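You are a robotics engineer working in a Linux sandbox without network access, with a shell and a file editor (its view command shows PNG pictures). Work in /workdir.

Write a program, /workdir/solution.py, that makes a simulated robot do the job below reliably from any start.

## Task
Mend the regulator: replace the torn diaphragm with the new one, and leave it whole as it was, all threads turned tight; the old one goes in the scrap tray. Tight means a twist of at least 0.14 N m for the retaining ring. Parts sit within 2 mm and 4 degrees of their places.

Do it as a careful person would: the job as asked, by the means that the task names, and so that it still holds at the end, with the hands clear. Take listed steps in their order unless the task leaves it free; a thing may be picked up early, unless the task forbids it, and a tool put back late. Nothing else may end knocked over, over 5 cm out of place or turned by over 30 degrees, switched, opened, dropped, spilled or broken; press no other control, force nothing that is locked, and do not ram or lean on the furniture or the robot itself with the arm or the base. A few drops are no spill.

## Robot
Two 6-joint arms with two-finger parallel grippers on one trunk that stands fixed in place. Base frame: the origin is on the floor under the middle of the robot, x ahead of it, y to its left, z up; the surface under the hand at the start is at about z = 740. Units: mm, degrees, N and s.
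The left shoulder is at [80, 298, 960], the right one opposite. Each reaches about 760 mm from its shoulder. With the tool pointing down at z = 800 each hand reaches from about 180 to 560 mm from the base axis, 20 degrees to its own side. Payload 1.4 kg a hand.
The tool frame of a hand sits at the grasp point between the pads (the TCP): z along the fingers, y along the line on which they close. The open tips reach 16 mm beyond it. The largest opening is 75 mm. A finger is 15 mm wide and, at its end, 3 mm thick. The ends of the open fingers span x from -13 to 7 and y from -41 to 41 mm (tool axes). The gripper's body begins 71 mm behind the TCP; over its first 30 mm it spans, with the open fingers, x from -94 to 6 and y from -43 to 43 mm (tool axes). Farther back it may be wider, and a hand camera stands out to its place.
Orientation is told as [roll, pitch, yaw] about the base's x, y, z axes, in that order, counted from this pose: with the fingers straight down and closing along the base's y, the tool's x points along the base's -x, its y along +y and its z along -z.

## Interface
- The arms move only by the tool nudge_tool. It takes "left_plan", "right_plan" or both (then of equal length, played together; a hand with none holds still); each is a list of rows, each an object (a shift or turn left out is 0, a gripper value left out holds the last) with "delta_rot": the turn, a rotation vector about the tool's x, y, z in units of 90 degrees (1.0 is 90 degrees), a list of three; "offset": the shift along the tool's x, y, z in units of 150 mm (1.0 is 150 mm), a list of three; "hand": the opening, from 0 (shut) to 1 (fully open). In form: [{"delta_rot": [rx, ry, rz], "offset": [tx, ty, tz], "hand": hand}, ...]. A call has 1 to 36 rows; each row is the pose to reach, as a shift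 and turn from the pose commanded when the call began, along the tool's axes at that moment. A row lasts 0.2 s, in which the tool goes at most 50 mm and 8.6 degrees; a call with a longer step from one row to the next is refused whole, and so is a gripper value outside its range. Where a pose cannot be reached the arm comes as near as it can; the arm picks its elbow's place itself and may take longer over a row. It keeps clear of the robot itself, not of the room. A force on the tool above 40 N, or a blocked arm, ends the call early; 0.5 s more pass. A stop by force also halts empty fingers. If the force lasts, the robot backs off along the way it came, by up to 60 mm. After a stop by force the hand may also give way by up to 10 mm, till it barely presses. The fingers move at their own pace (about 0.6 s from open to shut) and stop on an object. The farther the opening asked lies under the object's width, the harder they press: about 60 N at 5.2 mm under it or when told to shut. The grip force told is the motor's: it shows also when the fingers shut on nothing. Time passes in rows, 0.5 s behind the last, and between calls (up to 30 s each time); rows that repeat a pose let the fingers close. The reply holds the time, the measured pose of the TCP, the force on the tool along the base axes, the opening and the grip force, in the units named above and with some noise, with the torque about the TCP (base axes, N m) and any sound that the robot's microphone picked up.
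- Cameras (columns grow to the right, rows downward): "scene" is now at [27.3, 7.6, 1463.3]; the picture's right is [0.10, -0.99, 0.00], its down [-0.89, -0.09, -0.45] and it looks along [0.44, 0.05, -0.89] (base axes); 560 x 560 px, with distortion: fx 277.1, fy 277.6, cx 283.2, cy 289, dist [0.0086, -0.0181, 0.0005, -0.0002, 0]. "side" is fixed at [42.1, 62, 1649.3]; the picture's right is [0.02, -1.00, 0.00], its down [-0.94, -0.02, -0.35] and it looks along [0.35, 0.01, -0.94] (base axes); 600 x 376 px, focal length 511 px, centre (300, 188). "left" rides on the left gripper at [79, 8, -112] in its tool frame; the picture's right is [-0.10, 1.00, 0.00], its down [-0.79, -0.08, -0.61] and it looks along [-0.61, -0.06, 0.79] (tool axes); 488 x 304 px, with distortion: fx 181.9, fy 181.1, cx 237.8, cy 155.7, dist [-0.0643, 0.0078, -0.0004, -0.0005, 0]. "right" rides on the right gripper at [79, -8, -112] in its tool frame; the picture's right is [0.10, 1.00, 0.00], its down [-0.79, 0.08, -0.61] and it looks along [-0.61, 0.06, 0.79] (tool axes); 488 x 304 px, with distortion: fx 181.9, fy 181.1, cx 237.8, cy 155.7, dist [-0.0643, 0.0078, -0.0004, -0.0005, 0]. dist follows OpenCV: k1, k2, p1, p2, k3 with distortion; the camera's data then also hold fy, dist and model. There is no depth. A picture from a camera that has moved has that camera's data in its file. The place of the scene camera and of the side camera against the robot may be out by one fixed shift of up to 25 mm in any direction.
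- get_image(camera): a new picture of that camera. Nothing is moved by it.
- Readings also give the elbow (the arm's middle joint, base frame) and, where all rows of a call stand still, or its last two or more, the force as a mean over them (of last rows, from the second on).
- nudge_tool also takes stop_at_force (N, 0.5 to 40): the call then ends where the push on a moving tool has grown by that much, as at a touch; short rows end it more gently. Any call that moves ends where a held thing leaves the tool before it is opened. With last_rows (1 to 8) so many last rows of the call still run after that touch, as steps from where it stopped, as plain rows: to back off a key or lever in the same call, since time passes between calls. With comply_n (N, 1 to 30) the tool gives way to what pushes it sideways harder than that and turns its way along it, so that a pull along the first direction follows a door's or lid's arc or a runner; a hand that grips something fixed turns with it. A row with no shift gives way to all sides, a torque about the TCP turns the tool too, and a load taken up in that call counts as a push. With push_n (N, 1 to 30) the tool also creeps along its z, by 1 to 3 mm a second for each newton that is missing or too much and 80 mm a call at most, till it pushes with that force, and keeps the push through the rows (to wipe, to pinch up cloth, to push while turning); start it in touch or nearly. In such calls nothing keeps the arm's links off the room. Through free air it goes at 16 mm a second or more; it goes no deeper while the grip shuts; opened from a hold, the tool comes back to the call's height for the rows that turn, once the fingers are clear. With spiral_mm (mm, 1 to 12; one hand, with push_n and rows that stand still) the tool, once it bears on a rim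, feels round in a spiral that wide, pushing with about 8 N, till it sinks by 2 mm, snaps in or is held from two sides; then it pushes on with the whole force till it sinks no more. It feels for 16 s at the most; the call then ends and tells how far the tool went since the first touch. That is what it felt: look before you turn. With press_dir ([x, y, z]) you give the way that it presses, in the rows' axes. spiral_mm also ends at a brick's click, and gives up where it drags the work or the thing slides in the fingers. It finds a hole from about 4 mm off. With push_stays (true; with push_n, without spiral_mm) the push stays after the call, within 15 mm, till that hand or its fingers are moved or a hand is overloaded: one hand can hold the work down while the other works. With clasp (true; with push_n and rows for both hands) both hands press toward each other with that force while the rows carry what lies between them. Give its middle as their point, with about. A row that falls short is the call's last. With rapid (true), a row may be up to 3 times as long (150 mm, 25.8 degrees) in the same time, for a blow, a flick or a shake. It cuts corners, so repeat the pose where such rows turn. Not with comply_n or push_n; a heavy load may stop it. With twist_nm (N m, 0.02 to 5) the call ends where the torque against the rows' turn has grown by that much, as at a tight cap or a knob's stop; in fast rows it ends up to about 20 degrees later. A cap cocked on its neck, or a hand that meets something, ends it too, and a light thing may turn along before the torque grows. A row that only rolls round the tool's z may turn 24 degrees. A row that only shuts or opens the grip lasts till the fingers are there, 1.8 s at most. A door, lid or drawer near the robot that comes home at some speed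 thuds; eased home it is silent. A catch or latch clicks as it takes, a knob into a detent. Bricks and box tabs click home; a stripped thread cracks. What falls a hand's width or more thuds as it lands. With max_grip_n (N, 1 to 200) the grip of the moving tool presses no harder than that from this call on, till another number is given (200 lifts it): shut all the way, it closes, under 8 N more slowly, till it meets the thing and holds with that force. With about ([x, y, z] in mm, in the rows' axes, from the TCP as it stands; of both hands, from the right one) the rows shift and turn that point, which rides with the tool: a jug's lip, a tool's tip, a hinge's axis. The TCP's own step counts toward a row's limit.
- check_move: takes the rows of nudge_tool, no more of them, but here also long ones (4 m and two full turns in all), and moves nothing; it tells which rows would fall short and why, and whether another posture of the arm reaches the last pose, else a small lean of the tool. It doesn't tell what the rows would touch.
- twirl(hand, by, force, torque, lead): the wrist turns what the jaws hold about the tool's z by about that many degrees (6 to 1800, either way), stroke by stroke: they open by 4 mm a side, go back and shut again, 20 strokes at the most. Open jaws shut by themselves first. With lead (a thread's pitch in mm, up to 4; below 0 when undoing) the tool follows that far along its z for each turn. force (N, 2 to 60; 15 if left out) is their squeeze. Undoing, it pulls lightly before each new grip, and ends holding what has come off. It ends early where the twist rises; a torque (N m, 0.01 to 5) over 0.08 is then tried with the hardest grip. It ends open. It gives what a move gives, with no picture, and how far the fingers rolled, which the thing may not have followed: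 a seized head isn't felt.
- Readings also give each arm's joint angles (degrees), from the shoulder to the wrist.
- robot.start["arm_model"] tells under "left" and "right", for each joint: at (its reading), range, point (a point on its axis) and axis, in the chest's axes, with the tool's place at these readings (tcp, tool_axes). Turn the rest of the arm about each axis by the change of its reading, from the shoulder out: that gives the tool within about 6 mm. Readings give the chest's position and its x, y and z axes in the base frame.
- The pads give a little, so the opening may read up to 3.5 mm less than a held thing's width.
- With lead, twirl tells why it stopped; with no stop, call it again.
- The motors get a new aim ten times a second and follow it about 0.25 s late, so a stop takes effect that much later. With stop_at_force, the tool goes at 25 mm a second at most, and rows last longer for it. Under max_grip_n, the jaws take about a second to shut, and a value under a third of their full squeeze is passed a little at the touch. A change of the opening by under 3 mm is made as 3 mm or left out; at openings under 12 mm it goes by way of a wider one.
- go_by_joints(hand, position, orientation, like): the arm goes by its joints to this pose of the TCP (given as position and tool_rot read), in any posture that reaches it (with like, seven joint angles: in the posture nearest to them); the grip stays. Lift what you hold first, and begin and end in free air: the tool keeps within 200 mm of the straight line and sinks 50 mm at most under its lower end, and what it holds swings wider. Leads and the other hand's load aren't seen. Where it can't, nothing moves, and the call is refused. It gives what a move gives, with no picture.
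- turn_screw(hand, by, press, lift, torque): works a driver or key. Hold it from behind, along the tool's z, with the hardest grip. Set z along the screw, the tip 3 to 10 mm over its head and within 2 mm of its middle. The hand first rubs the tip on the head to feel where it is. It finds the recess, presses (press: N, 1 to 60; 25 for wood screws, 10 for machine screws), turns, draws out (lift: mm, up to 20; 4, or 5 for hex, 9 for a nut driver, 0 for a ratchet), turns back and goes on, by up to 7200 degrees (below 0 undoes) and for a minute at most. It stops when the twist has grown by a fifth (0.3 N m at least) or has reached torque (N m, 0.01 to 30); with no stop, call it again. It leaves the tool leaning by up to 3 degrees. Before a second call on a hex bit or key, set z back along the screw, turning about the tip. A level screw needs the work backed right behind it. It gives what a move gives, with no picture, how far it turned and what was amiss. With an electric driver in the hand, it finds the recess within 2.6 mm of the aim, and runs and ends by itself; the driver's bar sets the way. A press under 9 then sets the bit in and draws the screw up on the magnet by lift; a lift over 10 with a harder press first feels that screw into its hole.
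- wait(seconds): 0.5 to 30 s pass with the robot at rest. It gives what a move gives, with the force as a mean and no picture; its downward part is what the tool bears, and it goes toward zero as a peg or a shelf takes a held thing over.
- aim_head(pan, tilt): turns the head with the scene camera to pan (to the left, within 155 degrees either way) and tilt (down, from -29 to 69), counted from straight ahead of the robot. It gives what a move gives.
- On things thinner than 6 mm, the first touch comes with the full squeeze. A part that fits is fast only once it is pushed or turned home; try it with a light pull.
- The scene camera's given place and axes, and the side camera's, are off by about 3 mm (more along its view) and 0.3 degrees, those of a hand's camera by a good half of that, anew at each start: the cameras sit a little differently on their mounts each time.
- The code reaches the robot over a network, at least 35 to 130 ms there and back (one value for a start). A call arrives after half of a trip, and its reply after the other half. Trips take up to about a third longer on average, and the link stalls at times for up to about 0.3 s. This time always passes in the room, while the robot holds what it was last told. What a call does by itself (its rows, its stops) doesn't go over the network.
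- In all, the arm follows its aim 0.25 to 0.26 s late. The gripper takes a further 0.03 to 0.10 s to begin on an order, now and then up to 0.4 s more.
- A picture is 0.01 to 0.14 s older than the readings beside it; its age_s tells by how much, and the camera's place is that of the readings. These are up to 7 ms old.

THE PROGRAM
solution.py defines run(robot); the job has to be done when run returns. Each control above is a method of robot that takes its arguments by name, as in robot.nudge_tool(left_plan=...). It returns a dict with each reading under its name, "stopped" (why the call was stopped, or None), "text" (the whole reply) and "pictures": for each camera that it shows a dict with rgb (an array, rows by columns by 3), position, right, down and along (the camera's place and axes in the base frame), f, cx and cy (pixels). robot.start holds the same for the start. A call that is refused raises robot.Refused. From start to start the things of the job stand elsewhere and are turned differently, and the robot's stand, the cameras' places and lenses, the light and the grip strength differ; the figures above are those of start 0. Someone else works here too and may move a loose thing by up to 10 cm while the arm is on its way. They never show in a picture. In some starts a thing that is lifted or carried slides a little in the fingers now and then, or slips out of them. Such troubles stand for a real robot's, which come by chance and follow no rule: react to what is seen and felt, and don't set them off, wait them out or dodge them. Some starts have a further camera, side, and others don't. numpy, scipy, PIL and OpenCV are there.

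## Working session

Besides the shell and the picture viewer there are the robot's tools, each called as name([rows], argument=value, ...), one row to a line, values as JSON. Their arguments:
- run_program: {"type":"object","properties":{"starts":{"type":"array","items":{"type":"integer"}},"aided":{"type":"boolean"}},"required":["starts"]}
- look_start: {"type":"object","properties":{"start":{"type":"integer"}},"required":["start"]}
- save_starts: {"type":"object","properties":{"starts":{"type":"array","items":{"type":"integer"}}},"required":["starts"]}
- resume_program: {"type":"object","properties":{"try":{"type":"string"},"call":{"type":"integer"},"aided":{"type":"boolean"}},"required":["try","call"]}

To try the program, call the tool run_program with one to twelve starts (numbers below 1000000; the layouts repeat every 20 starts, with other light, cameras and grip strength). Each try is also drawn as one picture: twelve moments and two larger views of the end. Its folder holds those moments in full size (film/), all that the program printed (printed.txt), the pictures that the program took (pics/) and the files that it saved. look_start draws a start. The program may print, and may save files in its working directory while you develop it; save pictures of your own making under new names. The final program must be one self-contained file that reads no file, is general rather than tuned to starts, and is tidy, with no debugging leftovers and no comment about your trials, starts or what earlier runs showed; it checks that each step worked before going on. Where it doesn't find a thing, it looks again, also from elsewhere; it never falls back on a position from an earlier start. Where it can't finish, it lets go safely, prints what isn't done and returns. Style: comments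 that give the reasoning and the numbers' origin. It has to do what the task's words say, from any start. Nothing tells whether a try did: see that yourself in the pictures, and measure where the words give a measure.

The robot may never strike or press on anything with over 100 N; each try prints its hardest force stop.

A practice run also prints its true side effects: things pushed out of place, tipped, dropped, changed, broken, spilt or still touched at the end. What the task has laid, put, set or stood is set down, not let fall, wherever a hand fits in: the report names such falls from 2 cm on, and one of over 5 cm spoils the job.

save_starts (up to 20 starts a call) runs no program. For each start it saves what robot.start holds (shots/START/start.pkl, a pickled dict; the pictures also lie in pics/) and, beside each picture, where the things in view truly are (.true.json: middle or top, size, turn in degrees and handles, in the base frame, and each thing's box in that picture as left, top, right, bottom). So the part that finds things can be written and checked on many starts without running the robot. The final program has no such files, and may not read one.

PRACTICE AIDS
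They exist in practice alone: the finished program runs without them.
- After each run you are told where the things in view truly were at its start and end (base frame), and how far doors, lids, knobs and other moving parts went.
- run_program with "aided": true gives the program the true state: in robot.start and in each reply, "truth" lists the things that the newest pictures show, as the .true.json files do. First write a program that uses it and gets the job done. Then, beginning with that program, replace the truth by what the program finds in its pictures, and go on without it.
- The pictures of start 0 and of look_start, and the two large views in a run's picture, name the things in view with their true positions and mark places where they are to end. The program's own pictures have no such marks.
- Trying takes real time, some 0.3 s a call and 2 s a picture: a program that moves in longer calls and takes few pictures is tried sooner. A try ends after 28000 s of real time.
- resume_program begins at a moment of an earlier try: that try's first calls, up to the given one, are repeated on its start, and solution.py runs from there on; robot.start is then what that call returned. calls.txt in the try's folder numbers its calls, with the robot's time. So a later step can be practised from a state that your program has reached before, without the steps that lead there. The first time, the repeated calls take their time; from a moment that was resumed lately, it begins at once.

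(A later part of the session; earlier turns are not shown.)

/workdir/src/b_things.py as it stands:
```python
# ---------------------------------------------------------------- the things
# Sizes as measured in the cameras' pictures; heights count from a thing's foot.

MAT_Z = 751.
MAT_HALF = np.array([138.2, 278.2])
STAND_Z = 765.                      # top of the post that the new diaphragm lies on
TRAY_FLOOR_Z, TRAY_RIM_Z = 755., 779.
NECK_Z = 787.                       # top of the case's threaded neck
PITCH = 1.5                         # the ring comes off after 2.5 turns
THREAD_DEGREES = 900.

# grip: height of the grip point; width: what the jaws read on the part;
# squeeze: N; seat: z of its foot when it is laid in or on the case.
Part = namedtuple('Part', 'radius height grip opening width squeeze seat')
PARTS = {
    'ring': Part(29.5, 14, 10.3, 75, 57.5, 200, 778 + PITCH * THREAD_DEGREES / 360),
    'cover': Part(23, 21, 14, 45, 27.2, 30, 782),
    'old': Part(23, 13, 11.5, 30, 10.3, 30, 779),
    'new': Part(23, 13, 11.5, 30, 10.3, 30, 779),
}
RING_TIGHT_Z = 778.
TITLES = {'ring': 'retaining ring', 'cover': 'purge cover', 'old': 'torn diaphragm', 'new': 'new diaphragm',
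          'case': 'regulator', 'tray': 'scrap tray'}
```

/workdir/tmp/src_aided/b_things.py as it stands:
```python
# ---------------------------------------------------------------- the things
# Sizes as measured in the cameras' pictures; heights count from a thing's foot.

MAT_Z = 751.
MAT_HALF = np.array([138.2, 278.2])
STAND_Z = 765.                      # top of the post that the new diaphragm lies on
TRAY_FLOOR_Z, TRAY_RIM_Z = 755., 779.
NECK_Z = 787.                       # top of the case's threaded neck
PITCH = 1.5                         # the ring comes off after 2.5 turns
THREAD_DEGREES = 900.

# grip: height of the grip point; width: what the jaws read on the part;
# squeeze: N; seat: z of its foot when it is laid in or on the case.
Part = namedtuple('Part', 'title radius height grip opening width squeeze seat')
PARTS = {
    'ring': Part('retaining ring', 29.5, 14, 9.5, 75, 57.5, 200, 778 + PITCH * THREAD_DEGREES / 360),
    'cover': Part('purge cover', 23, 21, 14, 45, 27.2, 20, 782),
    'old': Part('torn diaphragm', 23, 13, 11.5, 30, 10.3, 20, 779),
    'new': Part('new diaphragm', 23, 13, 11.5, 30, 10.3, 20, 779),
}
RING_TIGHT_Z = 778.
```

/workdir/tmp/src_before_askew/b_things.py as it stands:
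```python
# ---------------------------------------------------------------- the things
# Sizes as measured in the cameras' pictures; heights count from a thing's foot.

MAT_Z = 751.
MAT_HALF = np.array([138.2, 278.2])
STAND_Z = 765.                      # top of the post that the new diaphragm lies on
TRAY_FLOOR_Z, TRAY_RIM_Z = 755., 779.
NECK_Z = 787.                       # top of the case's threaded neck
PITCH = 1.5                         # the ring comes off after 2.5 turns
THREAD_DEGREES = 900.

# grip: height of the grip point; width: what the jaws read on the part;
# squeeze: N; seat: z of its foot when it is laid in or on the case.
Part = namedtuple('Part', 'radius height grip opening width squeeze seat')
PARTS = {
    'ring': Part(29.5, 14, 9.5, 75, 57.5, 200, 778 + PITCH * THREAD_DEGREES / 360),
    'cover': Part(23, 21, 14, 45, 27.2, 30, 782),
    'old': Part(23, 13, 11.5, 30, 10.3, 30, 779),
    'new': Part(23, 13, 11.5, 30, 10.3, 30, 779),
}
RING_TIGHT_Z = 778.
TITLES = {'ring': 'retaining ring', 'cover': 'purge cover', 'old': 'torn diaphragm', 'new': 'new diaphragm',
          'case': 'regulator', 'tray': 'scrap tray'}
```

run_program(starts=[94,95,96,97,98,99,100,101,102,103,104,105], aided=true)

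```text
start 94: the program ran to its end; ended at 453 s after 396 calls; force stops 0; side effects: none; picture: runs/037_start94/film.png
truly, at the start (base frame, mm): new diaphragm middle [425.0, 155.0, 771.0], turned 90.0 degrees; purge cover middle [480.0, 20.0, 792.0], turned -90.0 degrees; retaining ring middle [480.0, 20.0, 785.0], turned -90.0 degrees; scrap top [510.0, -175.0, 755.0], turned -90.0 degrees; scrap tray middle [510.0, -175.0, 765.0], turned -90.0 degrees; regulator case middle [463.0, 18.0, 769.0], turned -90.0 degrees; regulator job board middle [455.0, 20.0, 752.0], turned -90.0 degrees
truly, at the end (base frame, mm): new diaphragm middle [479.0, 18.0, 785.0], turned 58.0 degrees; purge cover middle [480.0, 18.0, 792.0], turned -102.0 degrees; retaining ring middle [479.0, 18.0, 785.0], turned -88.0 degrees; torn diaphragm middle [514.0, -178.0, 761.0], turned -103.0 degrees; scrap top [510.0, -175.0, 755.0], turned -90.0 degrees; scrap tray middle [510.0, -175.0, 765.0], turned -90.0 degrees; blue hose middle [602.0, -405.0, 744.0]; red hose middle [602.0, -523.0, 744.0]; regulator case middle [462.0, 17.0, 769.0], turned -94.0 degrees; regulator job board middle [455.0, 20.0, 752.0], turned -90.0 degrees
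The regulator is mended and tight, and the torn diaphragm lies in the scrap tray.

start 95: the program ran to its end; ended at 434 s after 360 calls; force stops 0; side effects: none; picture: runs/037_start95/film.png
truly, at the start (base frame, mm): new diaphragm middle [275.0, 155.0, 771.0], turned 90.0 degrees; purge cover middle [330.0, 20.0, 792.0], turned -90.0 degrees; retaining ring middle [330.0, 20.0, 785.0], turned -90.0 degrees; scrap top [360.0, -175.0, 755.0], turned -90.0 degrees; scrap tray middle [360.0, -175.0, 765.0], turned -90.0 degrees; regulator case middle [313.0, 18.0, 769.0], turned -90.0 degrees; regulator job board middle [305.0, 20.0, 752.0], turned -90.0 degrees; regulator leaflet middle [569.0, -4.0, 873.0], turned -87.0 degrees; blue hose middle [452.0, -405.0, 744.0]; blue hose plug middle [558.0, -373.0, 747.0], turned -90.0 degrees; blue hose plug middle [558.0, -437.0, 747.0], turned -90.0 degrees
truly, at the end (base frame, mm): new diaphragm middle [330.0, 18.0, 785.0], turned 72.0 degrees; purge cover middle [330.0, 19.0, 792.0], turned -93.0 degrees; retaining ring middle [330.0, 18.0, 785.0], turned -83.0 degrees; torn diaphragm middle [361.0, -179.0, 761.0], turned -104.0 degrees; scrap top [360.0, -175.0, 755.0], turned -90.0 degrees; blue hose middle [452.0, -405.0, 744.0]; scrap tray middle [360.0, -175.0, 765.0], turned -90.0 degrees; red hose middle [452.0, -523.0, 744.0]; blue hose plug middle [558.0, -373.0, 747.0], turned -90.0 degrees; blue hose plug middle [558.0, -437.0, 747.0], turned -90.0 degrees; red hose plug middle [558.0, -491.0, 747.0], turned -90.0 degrees; red hose plug middle [558.0, -555.0, 747.0], turned -90.0 degrees; regulator case middle [313.0, 17.0, 769.0], turned -94.0 degrees; green hose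 plug middle [558.0, -609.0, 747.0], turned -90.0 degrees; regulator job board middle [305.0, 20.0, 752.0], turned -90.0 degrees
The regulator is mended and tight, and the torn diaphragm lies in the scrap tray.

start 96: the program ran to its end; ended at 427 s after 339 calls; force stops 0; side effects: none; picture: runs/037_start96/film.png
truly, at the start (base frame, mm): new diaphragm middle [275.0, 155.0, 771.0], turned 90.0 degrees; purge cover middle [330.0, 20.0, 792.0], turned -90.0 degrees; retaining ring middle [330.0, 20.0, 785.0], turned -90.0 degrees; scrap top [360.0, -175.0, 755.0], turned -90.0 degrees; scrap tray middle [360.0, -175.0, 765.0], turned -90.0 degrees; regulator case middle [313.0, 18.0, 769.0], turned -90.0 degrees; regulator job board middle [305.0, 20.0, 752.0], turned -90.0 degrees; regulator leaflet middle [610.0, -58.0, 873.0], turned -94.0 degrees; blue hose middle [452.0, -405.0, 744.0]; blue hose plug middle [558.0, -373.0, 747.0], turned -90.0 degrees
truly, at the end (base frame, mm): new diaphragm middle [330.0, 18.0, 785.0], turned 63.0 degrees; purge cover middle [330.0, 18.0, 792.0], turned -97.0 degrees; retaining ring middle [330.0, 18.0, 785.0], turned -87.0 degrees; torn diaphragm middle [361.0, -179.0, 761.0], turned -111.0 degrees; scrap top [360.0, -175.0, 755.0], turned -90.0 degrees; blue hose middle [452.0, -405.0, 744.0]; scrap tray middle [360.0, -175.0, 765.0], turned -90.0 degrees; red hose middle [452.0, -523.0, 744.0]; blue hose plug middle [558.0, -373.0, 747.0], turned -90.0 degrees; blue hose plug middle [558.0, -437.0, 747.0], turned -90.0 degrees; red hose plug middle [558.0, -491.0, 747.0], turned -90.0 degrees; red hose plug middle [558.0, -555.0, 747.0], turned -90.0 degrees; regulator case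 middle [313.0, 17.0, 769.0], turned -94.0 degrees; green hose plug middle [558.0, -609.0, 747.0], turned -90.0 degrees; regulator job board middle [305.0, 20.0, 752.0], turned -90.0 degrees
The regulator is mended and tight, and the torn diaphragm lies in the scrap tray.

start 97: the program ran to its end; ended at 438 s after 362 calls; force stops 0; side effects: none; picture: runs/037_start97/film.png
truly, at the start (base frame, mm): new diaphragm middle [275.0, 205.0, 771.0], turned 90.0 degrees; purge cover middle [330.0, 70.0, 792.0], turned -90.0 degrees; retaining ring middle [330.0, 70.0, 785.0], turned -90.0 degrees; scrap top [360.0, -125.0, 755.0], turned -90.0 degrees; regulator case middle [313.0, 68.0, 769.0], turned -90.0 degrees; regulator job board middle [305.0, 70.0, 752.0], turned -90.0 degrees; scrap tray middle [360.0, -125.0, 765.0], turned -90.0 degrees; regulator leaflet middle [617.0, 37.0, 873.0], turned -93.0 degrees; blue hose middle [452.0, -355.0, 744.0]
truly, at the end (base frame, mm): new diaphragm middle [330.0, 66.0, 785.0], turned 69.0 degrees; purge cover middle [330.0, 66.0, 792.0], turned -91.0 degrees; retaining ring middle [330.0, 66.0, 785.0], turned -90.0 degrees; torn diaphragm middle [362.0, -127.0, 761.0], turned -100.0 degrees; scrap top [360.0, -125.0, 755.0], turned -90.0 degrees; blue hose middle [452.0, -355.0, 744.0]; red hose middle [452.0, -473.0, 744.0]; scrap tray middle [360.0, -125.0, 765.0], turned -90.0 degrees; blue hose plug middle [558.0, -387.0, 747.0], turned -90.0 degrees; blue hose plug middle [558.0, -323.0, 747.0], turned -90.0 degrees; red hose plug middle [558.0, -441.0, 747.0], turned -90.0 degrees; regulator case middle [313.0, 64.0, 769.0], turned -92.0 degrees; red hose plug middle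 [558.0, -505.0, 747.0], turned -90.0 degrees; regulator job board middle [305.0, 70.0, 752.0], turned -90.0 degrees; green hose plug middle [558.0, -559.0, 747.0], turned -90.0 degrees
The regulator is mended and tight, and the torn diaphragm lies in the scrap tray.

start 98: the program ran to its end; ended at 440 s after 386 calls; force stops 0; side effects: none; picture: runs/037_start98/film.png
truly, at the start (base frame, mm): new diaphragm middle [425.0, 55.0, 771.0], turned 90.0 degrees; purge cover middle [480.0, -80.0, 792.0], turned -90.0 degrees; retaining ring middle [480.0, -80.0, 785.0], turned -90.0 degrees; scrap top [510.0, -275.0, 755.0], turned -90.0 degrees; regulator case middle [463.0, -82.0, 769.0], turned -90.0 degrees; regulator job board middle [455.0, -80.0, 752.0], turned -90.0 degrees; scrap tray middle [510.0, -275.0, 765.0], turned -90.0 degrees
truly, at the end (base frame, mm): new diaphragm middle [481.0, -82.0, 785.0], turned 73.0 degrees; purge cover middle [481.0, -82.0, 792.0], turned -84.0 degrees; retaining ring middle [481.0, -83.0, 785.0], turned -74.0 degrees; torn diaphragm middle [515.0, -273.0, 761.0], turned -109.0 degrees; scrap top [510.0, -275.0, 755.0], turned -90.0 degrees; scrap tray middle [510.0, -275.0, 765.0], turned -90.0 degrees; regulator case middle [464.0, -85.0, 769.0], turned -91.0 degrees; regulator job board middle [455.0, -80.0, 752.0], turned -90.0 degrees; blue hose middle [603.0, -505.0, 744.0]
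The regulator is mended and tight, and the torn diaphragm lies in the scrap tray.

start 99: the program ran to its end; ended at 420 s after 343 calls; force stops 0; side effects: none; picture: runs/037_start99/film.png
truly, at the start (base frame, mm): new diaphragm middle [275.0, 205.0, 771.0], turned 90.0 degrees; purge cover middle [330.0, 70.0, 792.0], turned -90.0 degrees; retaining ring middle [330.0, 70.0, 785.0], turned -90.0 degrees; scrap top [360.0, -125.0, 755.0], turned -90.0 degrees; scrap tray middle [360.0, -125.0, 765.0], turned -90.0 degrees; regulator case middle [313.0, 68.0, 769.0], turned -90.0 degrees; regulator job board middle [305.0, 70.0, 752.0], turned -90.0 degrees; regulator leaflet middle [616.0, 6.0, 873.0], turned -78.0 degrees; blue hose middle [452.0, -355.0, 744.0]
truly, at the end (base frame, mm): new diaphragm middle [330.0, 67.0, 785.0], turned 74.0 degrees; purge cover middle [330.0, 68.0, 792.0], turned -94.0 degrees; retaining ring middle [330.0, 68.0, 785.0], turned -86.0 degrees; torn diaphragm middle [361.0, -129.0, 761.0], turned -107.0 degrees; scrap top [360.0, -125.0, 755.0], turned -90.0 degrees; blue hose middle [452.0, -355.0, 744.0]; red hose middle [452.0, -473.0, 744.0]; scrap tray middle [360.0, -125.0, 765.0], turned -90.0 degrees; blue hose plug middle [557.0, -387.0, 747.0], turned -90.0 degrees; blue hose plug middle [557.0, -323.0, 747.0], turned -90.0 degrees; red hose plug middle [557.0, -441.0, 747.0], turned -90.0 degrees; regulator case middle [313.0, 66.0, 769.0], turned -93.0 degrees; red hose plug middle [557.0, -505.0, 747.0], turned -90.0 degrees; regulator job board middle [305.0, 70.0, 752.0], turned -90.0 degrees; green hose plug middle [557.0, -559.0, 747.0], turned -90.0 degrees
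The regulator is mended and tight, and the torn diaphragm lies in the scrap tray.

start 100: the program ran to its end; ended at 423 s after 355 calls; force stops 0; side effects: none; picture: runs/037_start100/film.png
truly, at the start (base frame, mm): new diaphragm middle [325.0, 205.0, 771.0], turned 90.0 degrees; purge cover middle [380.0, 70.0, 792.0], turned -90.0 degrees; retaining ring middle [380.0, 70.0, 785.0], turned -90.0 degrees; scrap top [410.0, -125.0, 755.0], turned -90.0 degrees; regulator case middle [363.0, 68.0, 769.0], turned -90.0 degrees; regulator job board middle [355.0, 70.0, 752.0], turned -90.0 degrees; scrap tray middle [410.0, -125.0, 765.0], turned -90.0 degrees; regulator leaflet middle [645.0, 73.0, 873.0], turned -94.0 degrees
truly, at the end (base frame, mm): new diaphragm middle [379.0, 68.0, 785.0], turned 61.0 degrees; purge cover middle [378.0, 69.0, 792.0], turned -96.0 degrees; retaining ring middle [378.0, 69.0, 785.0], turned -87.0 degrees; torn diaphragm middle [412.0, -130.0, 761.0], turned -106.0 degrees; scrap top [410.0, -125.0, 755.0], turned -90.0 degrees; blue hose middle [502.0, -355.0, 744.0]; red hose middle [502.0, -473.0, 744.0]; scrap tray middle [410.0, -125.0, 765.0], turned -90.0 degrees; regulator case middle [361.0, 67.0, 769.0], turned -92.0 degrees; blue hose plug middle [607.0, -387.0, 747.0], turned -90.0 degrees; regulator job board middle [355.0, 70.0, 752.0], turned -90.0 degrees; blue hose plug middle [607.0, -323.0, 747.0], turned -90.0 degrees; red hose plug middle [607.0, -441.0, 747.0], turned -90.0 degrees; red hose plug middle [607.0, -505.0, 747.0], turned -90.0 degrees; green hose plug middle [607.0, -559.0, 747.0], turned -90.0 degrees
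The regulator is mended and tight, and the torn diaphragm lies in the scrap tray.

start 101: the program ran to its end; ended at 428 s after 362 calls; force stops 0; side effects: none; picture: runs/037_start101/film.png
truly, at the start (base frame, mm): new diaphragm middle [375.0, 155.0, 771.0], turned 90.0 degrees; purge cover middle [430.0, 20.0, 792.0], turned -90.0 degrees; retaining ring middle [430.0, 20.0, 785.0], turned -90.0 degrees; scrap top [460.0, -175.0, 755.0], turned -90.0 degrees; regulator case middle [413.0, 18.0, 769.0], turned -90.0 degrees; regulator job board middle [405.0, 20.0, 752.0], turned -90.0 degrees; scrap tray middle [460.0, -175.0, 765.0], turned -90.0 degrees; regulator leaflet middle [690.0, -54.0, 873.0], turned -87.0 degrees; blue hose middle [552.0, -405.0, 744.0]
truly, at the end (base frame, mm): new diaphragm middle [431.0, 19.0, 785.0], turned 61.0 degrees; purge cover middle [431.0, 19.0, 792.0], turned -94.0 degrees; retaining ring middle [431.0, 19.0, 785.0], turned -96.0 degrees; torn diaphragm middle [462.0, -176.0, 761.0], turned -102.0 degrees; scrap top [460.0, -175.0, 755.0], turned -90.0 degrees; scrap tray middle [460.0, -175.0, 765.0], turned -90.0 degrees; blue hose middle [552.0, -405.0, 744.0]; red hose middle [552.0, -523.0, 744.0]; regulator case middle [414.0, 17.0, 769.0], turned -91.0 degrees; regulator job board middle [405.0, 20.0, 752.0], turned -90.0 degrees; blue hose plug middle [657.0, -373.0, 747.0], turned -90.0 degrees; blue hose plug middle [657.0, -437.0, 747.0], turned -90.0 degrees; red hose plug middle [657.0, -491.0, 747.0], turned -90.0 degrees
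The regulator is mended and tight, and the torn diaphragm lies in the scrap tray.

start 102: the program ran to its end; ended at 430 s after 351 calls; force stops 0; side effects: none; picture: runs/037_start102/film.png
truly, at the start (base frame, mm): new diaphragm middle [275.0, 205.0, 771.0], turned 90.0 degrees; purge cover middle [330.0, 70.0, 792.0], turned -90.0 degrees; retaining ring middle [330.0, 70.0, 785.0], turned -90.0 degrees; scrap top [360.0, -125.0, 755.0], turned -90.0 degrees; regulator case middle [313.0, 68.0, 769.0], turned -90.0 degrees; regulator job board middle [305.0, 70.0, 752.0], turned -90.0 degrees; scrap tray middle [360.0, -125.0, 765.0], turned -90.0 degrees; regulator leaflet middle [606.0, 88.0, 873.0], turned -96.0 degrees; blue hose middle [452.0, -355.0, 744.0]
truly, at the end (base frame, mm): new diaphragm middle [332.0, 68.0, 785.0], turned 90.0 degrees; purge cover middle [332.0, 68.0, 792.0], turned -98.0 degrees; retaining ring middle [332.0, 69.0, 785.0], turned -91.0 degrees; torn diaphragm middle [361.0, -128.0, 761.0], turned -107.0 degrees; scrap top [360.0, -125.0, 755.0], turned -90.0 degrees; blue hose middle [452.0, -355.0, 744.0]; red hose middle [452.0, -473.0, 744.0]; scrap tray middle [360.0, -125.0, 765.0], turned -90.0 degrees; blue hose plug middle [558.0, -387.0, 747.0], turned -90.0 degrees; blue hose plug middle [558.0, -323.0, 747.0], turned -90.0 degrees; red hose plug middle [558.0, -441.0, 747.0], turned -90.0 degrees; red hose plug middle [558.0, -505.0, 747.0], turned -90.0 degrees; regulator case middle [315.0, 67.0, 769.0], turned -92.0 degrees; regulator job board middle [305.0, 70.0, 752.0], turned -90.0 degrees; green hose plug middle [558.0, -559.0, 747.0], turned -90.0 degrees; regulator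 leaflet middle [606.0, 88.0, 873.0], turned -96.0 degrees
The regulator is mended and tight, and the torn diaphragm lies in the scrap tray.

start 103: the program ran to its end; ended at 441 s after 392 calls; force stops 0; side effects: none; picture: runs/037_start103/film.png
truly, at the start (base frame, mm): new diaphragm middle [375.0, 155.0, 771.0], turned 90.0 degrees; purge cover middle [430.0, 20.0, 792.0], turned -90.0 degrees; retaining ring middle [430.0, 20.0, 785.0], turned -90.0 degrees; scrap top [460.0, -175.0, 755.0], turned -90.0 degrees; regulator case middle [413.0, 18.0, 769.0], turned -90.0 degrees; regulator job board middle [405.0, 20.0, 752.0], turned -90.0 degrees; scrap tray middle [460.0, -175.0, 765.0], turned -90.0 degrees; regulator leaflet middle [671.0, -79.0, 873.0], turned -92.0 degrees
truly, at the end (base frame, mm): new diaphragm middle [428.0, 20.0, 785.0], turned 61.0 degrees; purge cover middle [428.0, 20.0, 792.0], turned -98.0 degrees; retaining ring middle [428.0, 20.0, 785.0], turned -88.0 degrees; torn diaphragm middle [464.0, -179.0, 761.0], turned -106.0 degrees; scrap top [460.0, -175.0, 755.0], turned -90.0 degrees; scrap tray middle [460.0, -175.0, 765.0], turned -90.0 degrees; blue hose middle [552.0, -405.0, 744.0]; red hose middle [552.0, -523.0, 744.0]; regulator case middle [411.0, 18.0, 769.0], turned -92.0 degrees; blue hose plug middle [658.0, -373.0, 747.0], turned -90.0 degrees; regulator job board middle [405.0, 20.0, 752.0], turned -90.0 degrees; blue hose plug middle [658.0, -437.0, 747.0], turned -90.0 degrees; red hose plug middle [658.0, -491.0, 747.0], turned -90.0 degrees
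The regulator is mended and tight, and the torn diaphragm lies in the scrap tray.

start 104: the program ran to its end; ended at 480 s after 421 calls; force stops 0; side effects: none; picture: runs/037_start104/film.png
truly, at the start (base frame, mm): new diaphragm middle [425.0, 105.0, 771.0], turned 90.0 degrees; purge cover middle [480.0, -30.0, 792.0], turned -90.0 degrees; retaining ring middle [480.0, -30.0, 785.0], turned -90.0 degrees; scrap top [510.0, -225.0, 755.0], turned -90.0 degrees; regulator case middle [463.0, -32.0, 769.0], turned -90.0 degrees; regulator job board middle [455.0, -30.0, 752.0], turned -90.0 degrees; scrap tray middle [510.0, -225.0, 765.0], turned -90.0 degrees
truly, at the end (base frame, mm): new diaphragm middle [481.0, -31.0, 785.0], turned 51.0 degrees; purge cover middle [481.0, -31.0, 792.0], turned -96.0 degrees; retaining ring middle [481.0, -31.0, 785.0], turned -89.0 degrees; torn diaphragm middle [514.0, -230.0, 761.0], turned -94.0 degrees; scrap top [510.0, -225.0, 755.0], turned -90.0 degrees; scrap tray middle [510.0, -225.0, 765.0], turned -90.0 degrees; blue hose middle [602.0, -455.0, 744.0]; red hose middle [602.0, -573.0, 744.0]; regulator case middle [464.0, -33.0, 769.0], turned -93.0 degrees; regulator job board middle [455.0, -30.0, 752.0], turned -90.0 degrees
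The regulator is mended and tight, and the torn diaphragm lies in the scrap tray.

start 105: the program ran to its end; ended at 481 s after 388 calls; force stops 0; side effects: none; picture: runs/037_start105/film.png
truly, at the start (base frame, mm): new diaphragm middle [425.0, 155.0, 771.0], turned 90.0 degrees; purge cover middle [480.0, 20.0, 792.0], turned -90.0 degrees; retaining ring middle [480.0, 20.0, 785.0], turned -90.0 degrees; scrap top [510.0, -175.0, 755.0], turned -90.0 degrees; regulator case middle [463.0, 18.0, 769.0], turned -90.0 degrees; regulator job board middle [455.0, 20.0, 752.0], turned -90.0 degrees; scrap tray middle [510.0, -175.0, 765.0], turned -90.0 degrees
truly, at the end (base frame, mm): new diaphragm middle [480.0, 19.0, 785.0], turned 64.0 degrees; purge cover middle [480.0, 19.0, 792.0], turned -97.0 degrees; retaining ring middle [479.0, 19.0, 785.0], turned -93.0 degrees; torn diaphragm middle [512.0, -181.0, 761.0], turned -105.0 degrees; scrap top [510.0, -175.0, 755.0], turned -90.0 degrees; scrap tray middle [510.0, -175.0, 765.0], turned -90.0 degrees; blue hose middle [602.0, -405.0, 744.0]; red hose middle [602.0, -523.0, 744.0]; regulator case middle [462.0, 17.0, 769.0], turned -92.0 degrees; regulator job board middle [455.0, 20.0, 752.0], turned -90.0 degrees
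The regulator is mended and tight, and the torn diaphragm lies in the scrap tray.
```

```bash
cd /workdir; ls; cat build.sh; wc -l src/*.py; awk 'length>120 {print FILENAME": "FNR": "length}' src/[a-f]_*.py
```

```text
build.sh
dev
fallback_029.py
pics
runs
shots
solution.py
src
start0
tmp
#!/bin/sh
cd /workdir/src; cat a_head.py b_things.py c_view.py d_parts.py e_arm.py f_job.py "$@" > ../solution.py; cd ..; python -c "import ast;ast.parse(open('solution.py').read())" && wc -l solution.py
   61 src/a_head.py
   25 src/b_things.py
  199 src/c_view.py
  271 src/d_parts.py
  256 src/e_arm.py
  478 src/f_job.py
   84 src/z_aid.py
   16 src/z_break.py
   20 src/z_drop.py
   12 src/z_eng.py
   25 src/z_move.py
   16 src/z_off.py
   27 src/z_seat.py
   20 src/z_settle.py
   16 src/z_slip.py
   37 src/z_truth.py
 1563 total
src/d_parts.py: 145: 123
```

```bash
cd /workdir; cat src/a_head.py src/b_things.py
```

```text
"""Mend the regulator: ring off, cover out, torn diaphragm to the scrap tray,
new diaphragm in, cover in, ring on and tight.

The arms' readings are off by degrees and the parts fit within a millimetre, so
every hand picture also corrects a model of the arm: the mat's edges tell where
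the camera is, the fingers' outline how it sits on the hand.  All places are in
the frame that the mat defines.  Units: mm, degrees, N, N m.
"""
from collections import namedtuple
from operator import itemgetter

import cv2
import numpy as np
from scipy.ndimage import gaussian_filter1d, uniform_filter1d
from scipy.spatial.transform import Rotation

UP = np.array([0., 0., 1.])


class Trouble(Exception):
    """A step cannot be finished."""


class Slipped(Trouble):
    """The part is no longer in the fingers."""


def rot(vector):
    return cv2.Rodrigues(np.radians(np.asarray(vector, float)))[0]


def rotvec(matrix):
    return np.degrees(Rotation.from_matrix(matrix).as_rotvec())


def heading(yaw):
    return rot(yaw * UP)[:, 0]


def wrap(angle, near=0):
    return (angle - near + 180) % 360 - 180 + near


def level(point, z):
    return np.array([point[0], point[1], z], float)


def apart(a, b):
    return np.linalg.norm((np.asarray(a) - b)[..., :2], axis=-1)


def down(yaw, lean):
    """Tool axes with the fingers down, their tips leaning out toward yaw."""
    return rot(yaw * UP) @ np.diag([-1., 1., -1.]) @ rot([0, -lean, 0])


def yaw_of(R):
    """The yaw of a tool or a thing, from its y axis, which stays level."""
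    return np.degrees(np.arctan2(-R[0, 1], R[1, 1]))


# ---------------------------------------------------------------- the things
# Sizes as measured in the cameras' pictures; heights count from a thing's foot.

MAT_Z = 751.
MAT_HALF = np.array([138.2, 278.2])
STAND_Z = 765.                      # top of the post that the new diaphragm lies on
TRAY_FLOOR_Z, TRAY_RIM_Z = 755., 779.
NECK_Z = 787.                       # top of the case's threaded neck
PITCH = 1.5                         # the ring comes off after 2.5 turns
THREAD_DEGREES = 900.

# grip: height of the grip point; width: what the jaws read on the part;
# squeeze: N; seat: z of its foot when it is laid in or on the case.
Part = namedtuple('Part', 'radius height grip opening width squeeze seat')
PARTS = {
    'ring': Part(29.5, 14, 10.3, 75, 57.5, 200, 778 + PITCH * THREAD_DEGREES / 360),
    'cover': Part(23, 21, 14, 45, 27.2, 30, 782),
    'old': Part(23, 13, 11.5, 30, 10.3, 30, 779),
    'new': Part(23, 13, 11.5, 30, 10.3, 30, 779),
}
RING_TIGHT_Z = 778.
TITLES = {'ring': 'retaining ring', 'cover': 'purge cover', 'old': 'torn diaphragm', 'new': 'new diaphragm',
          'case': 'regulator', 'tray': 'scrap tray'}
```

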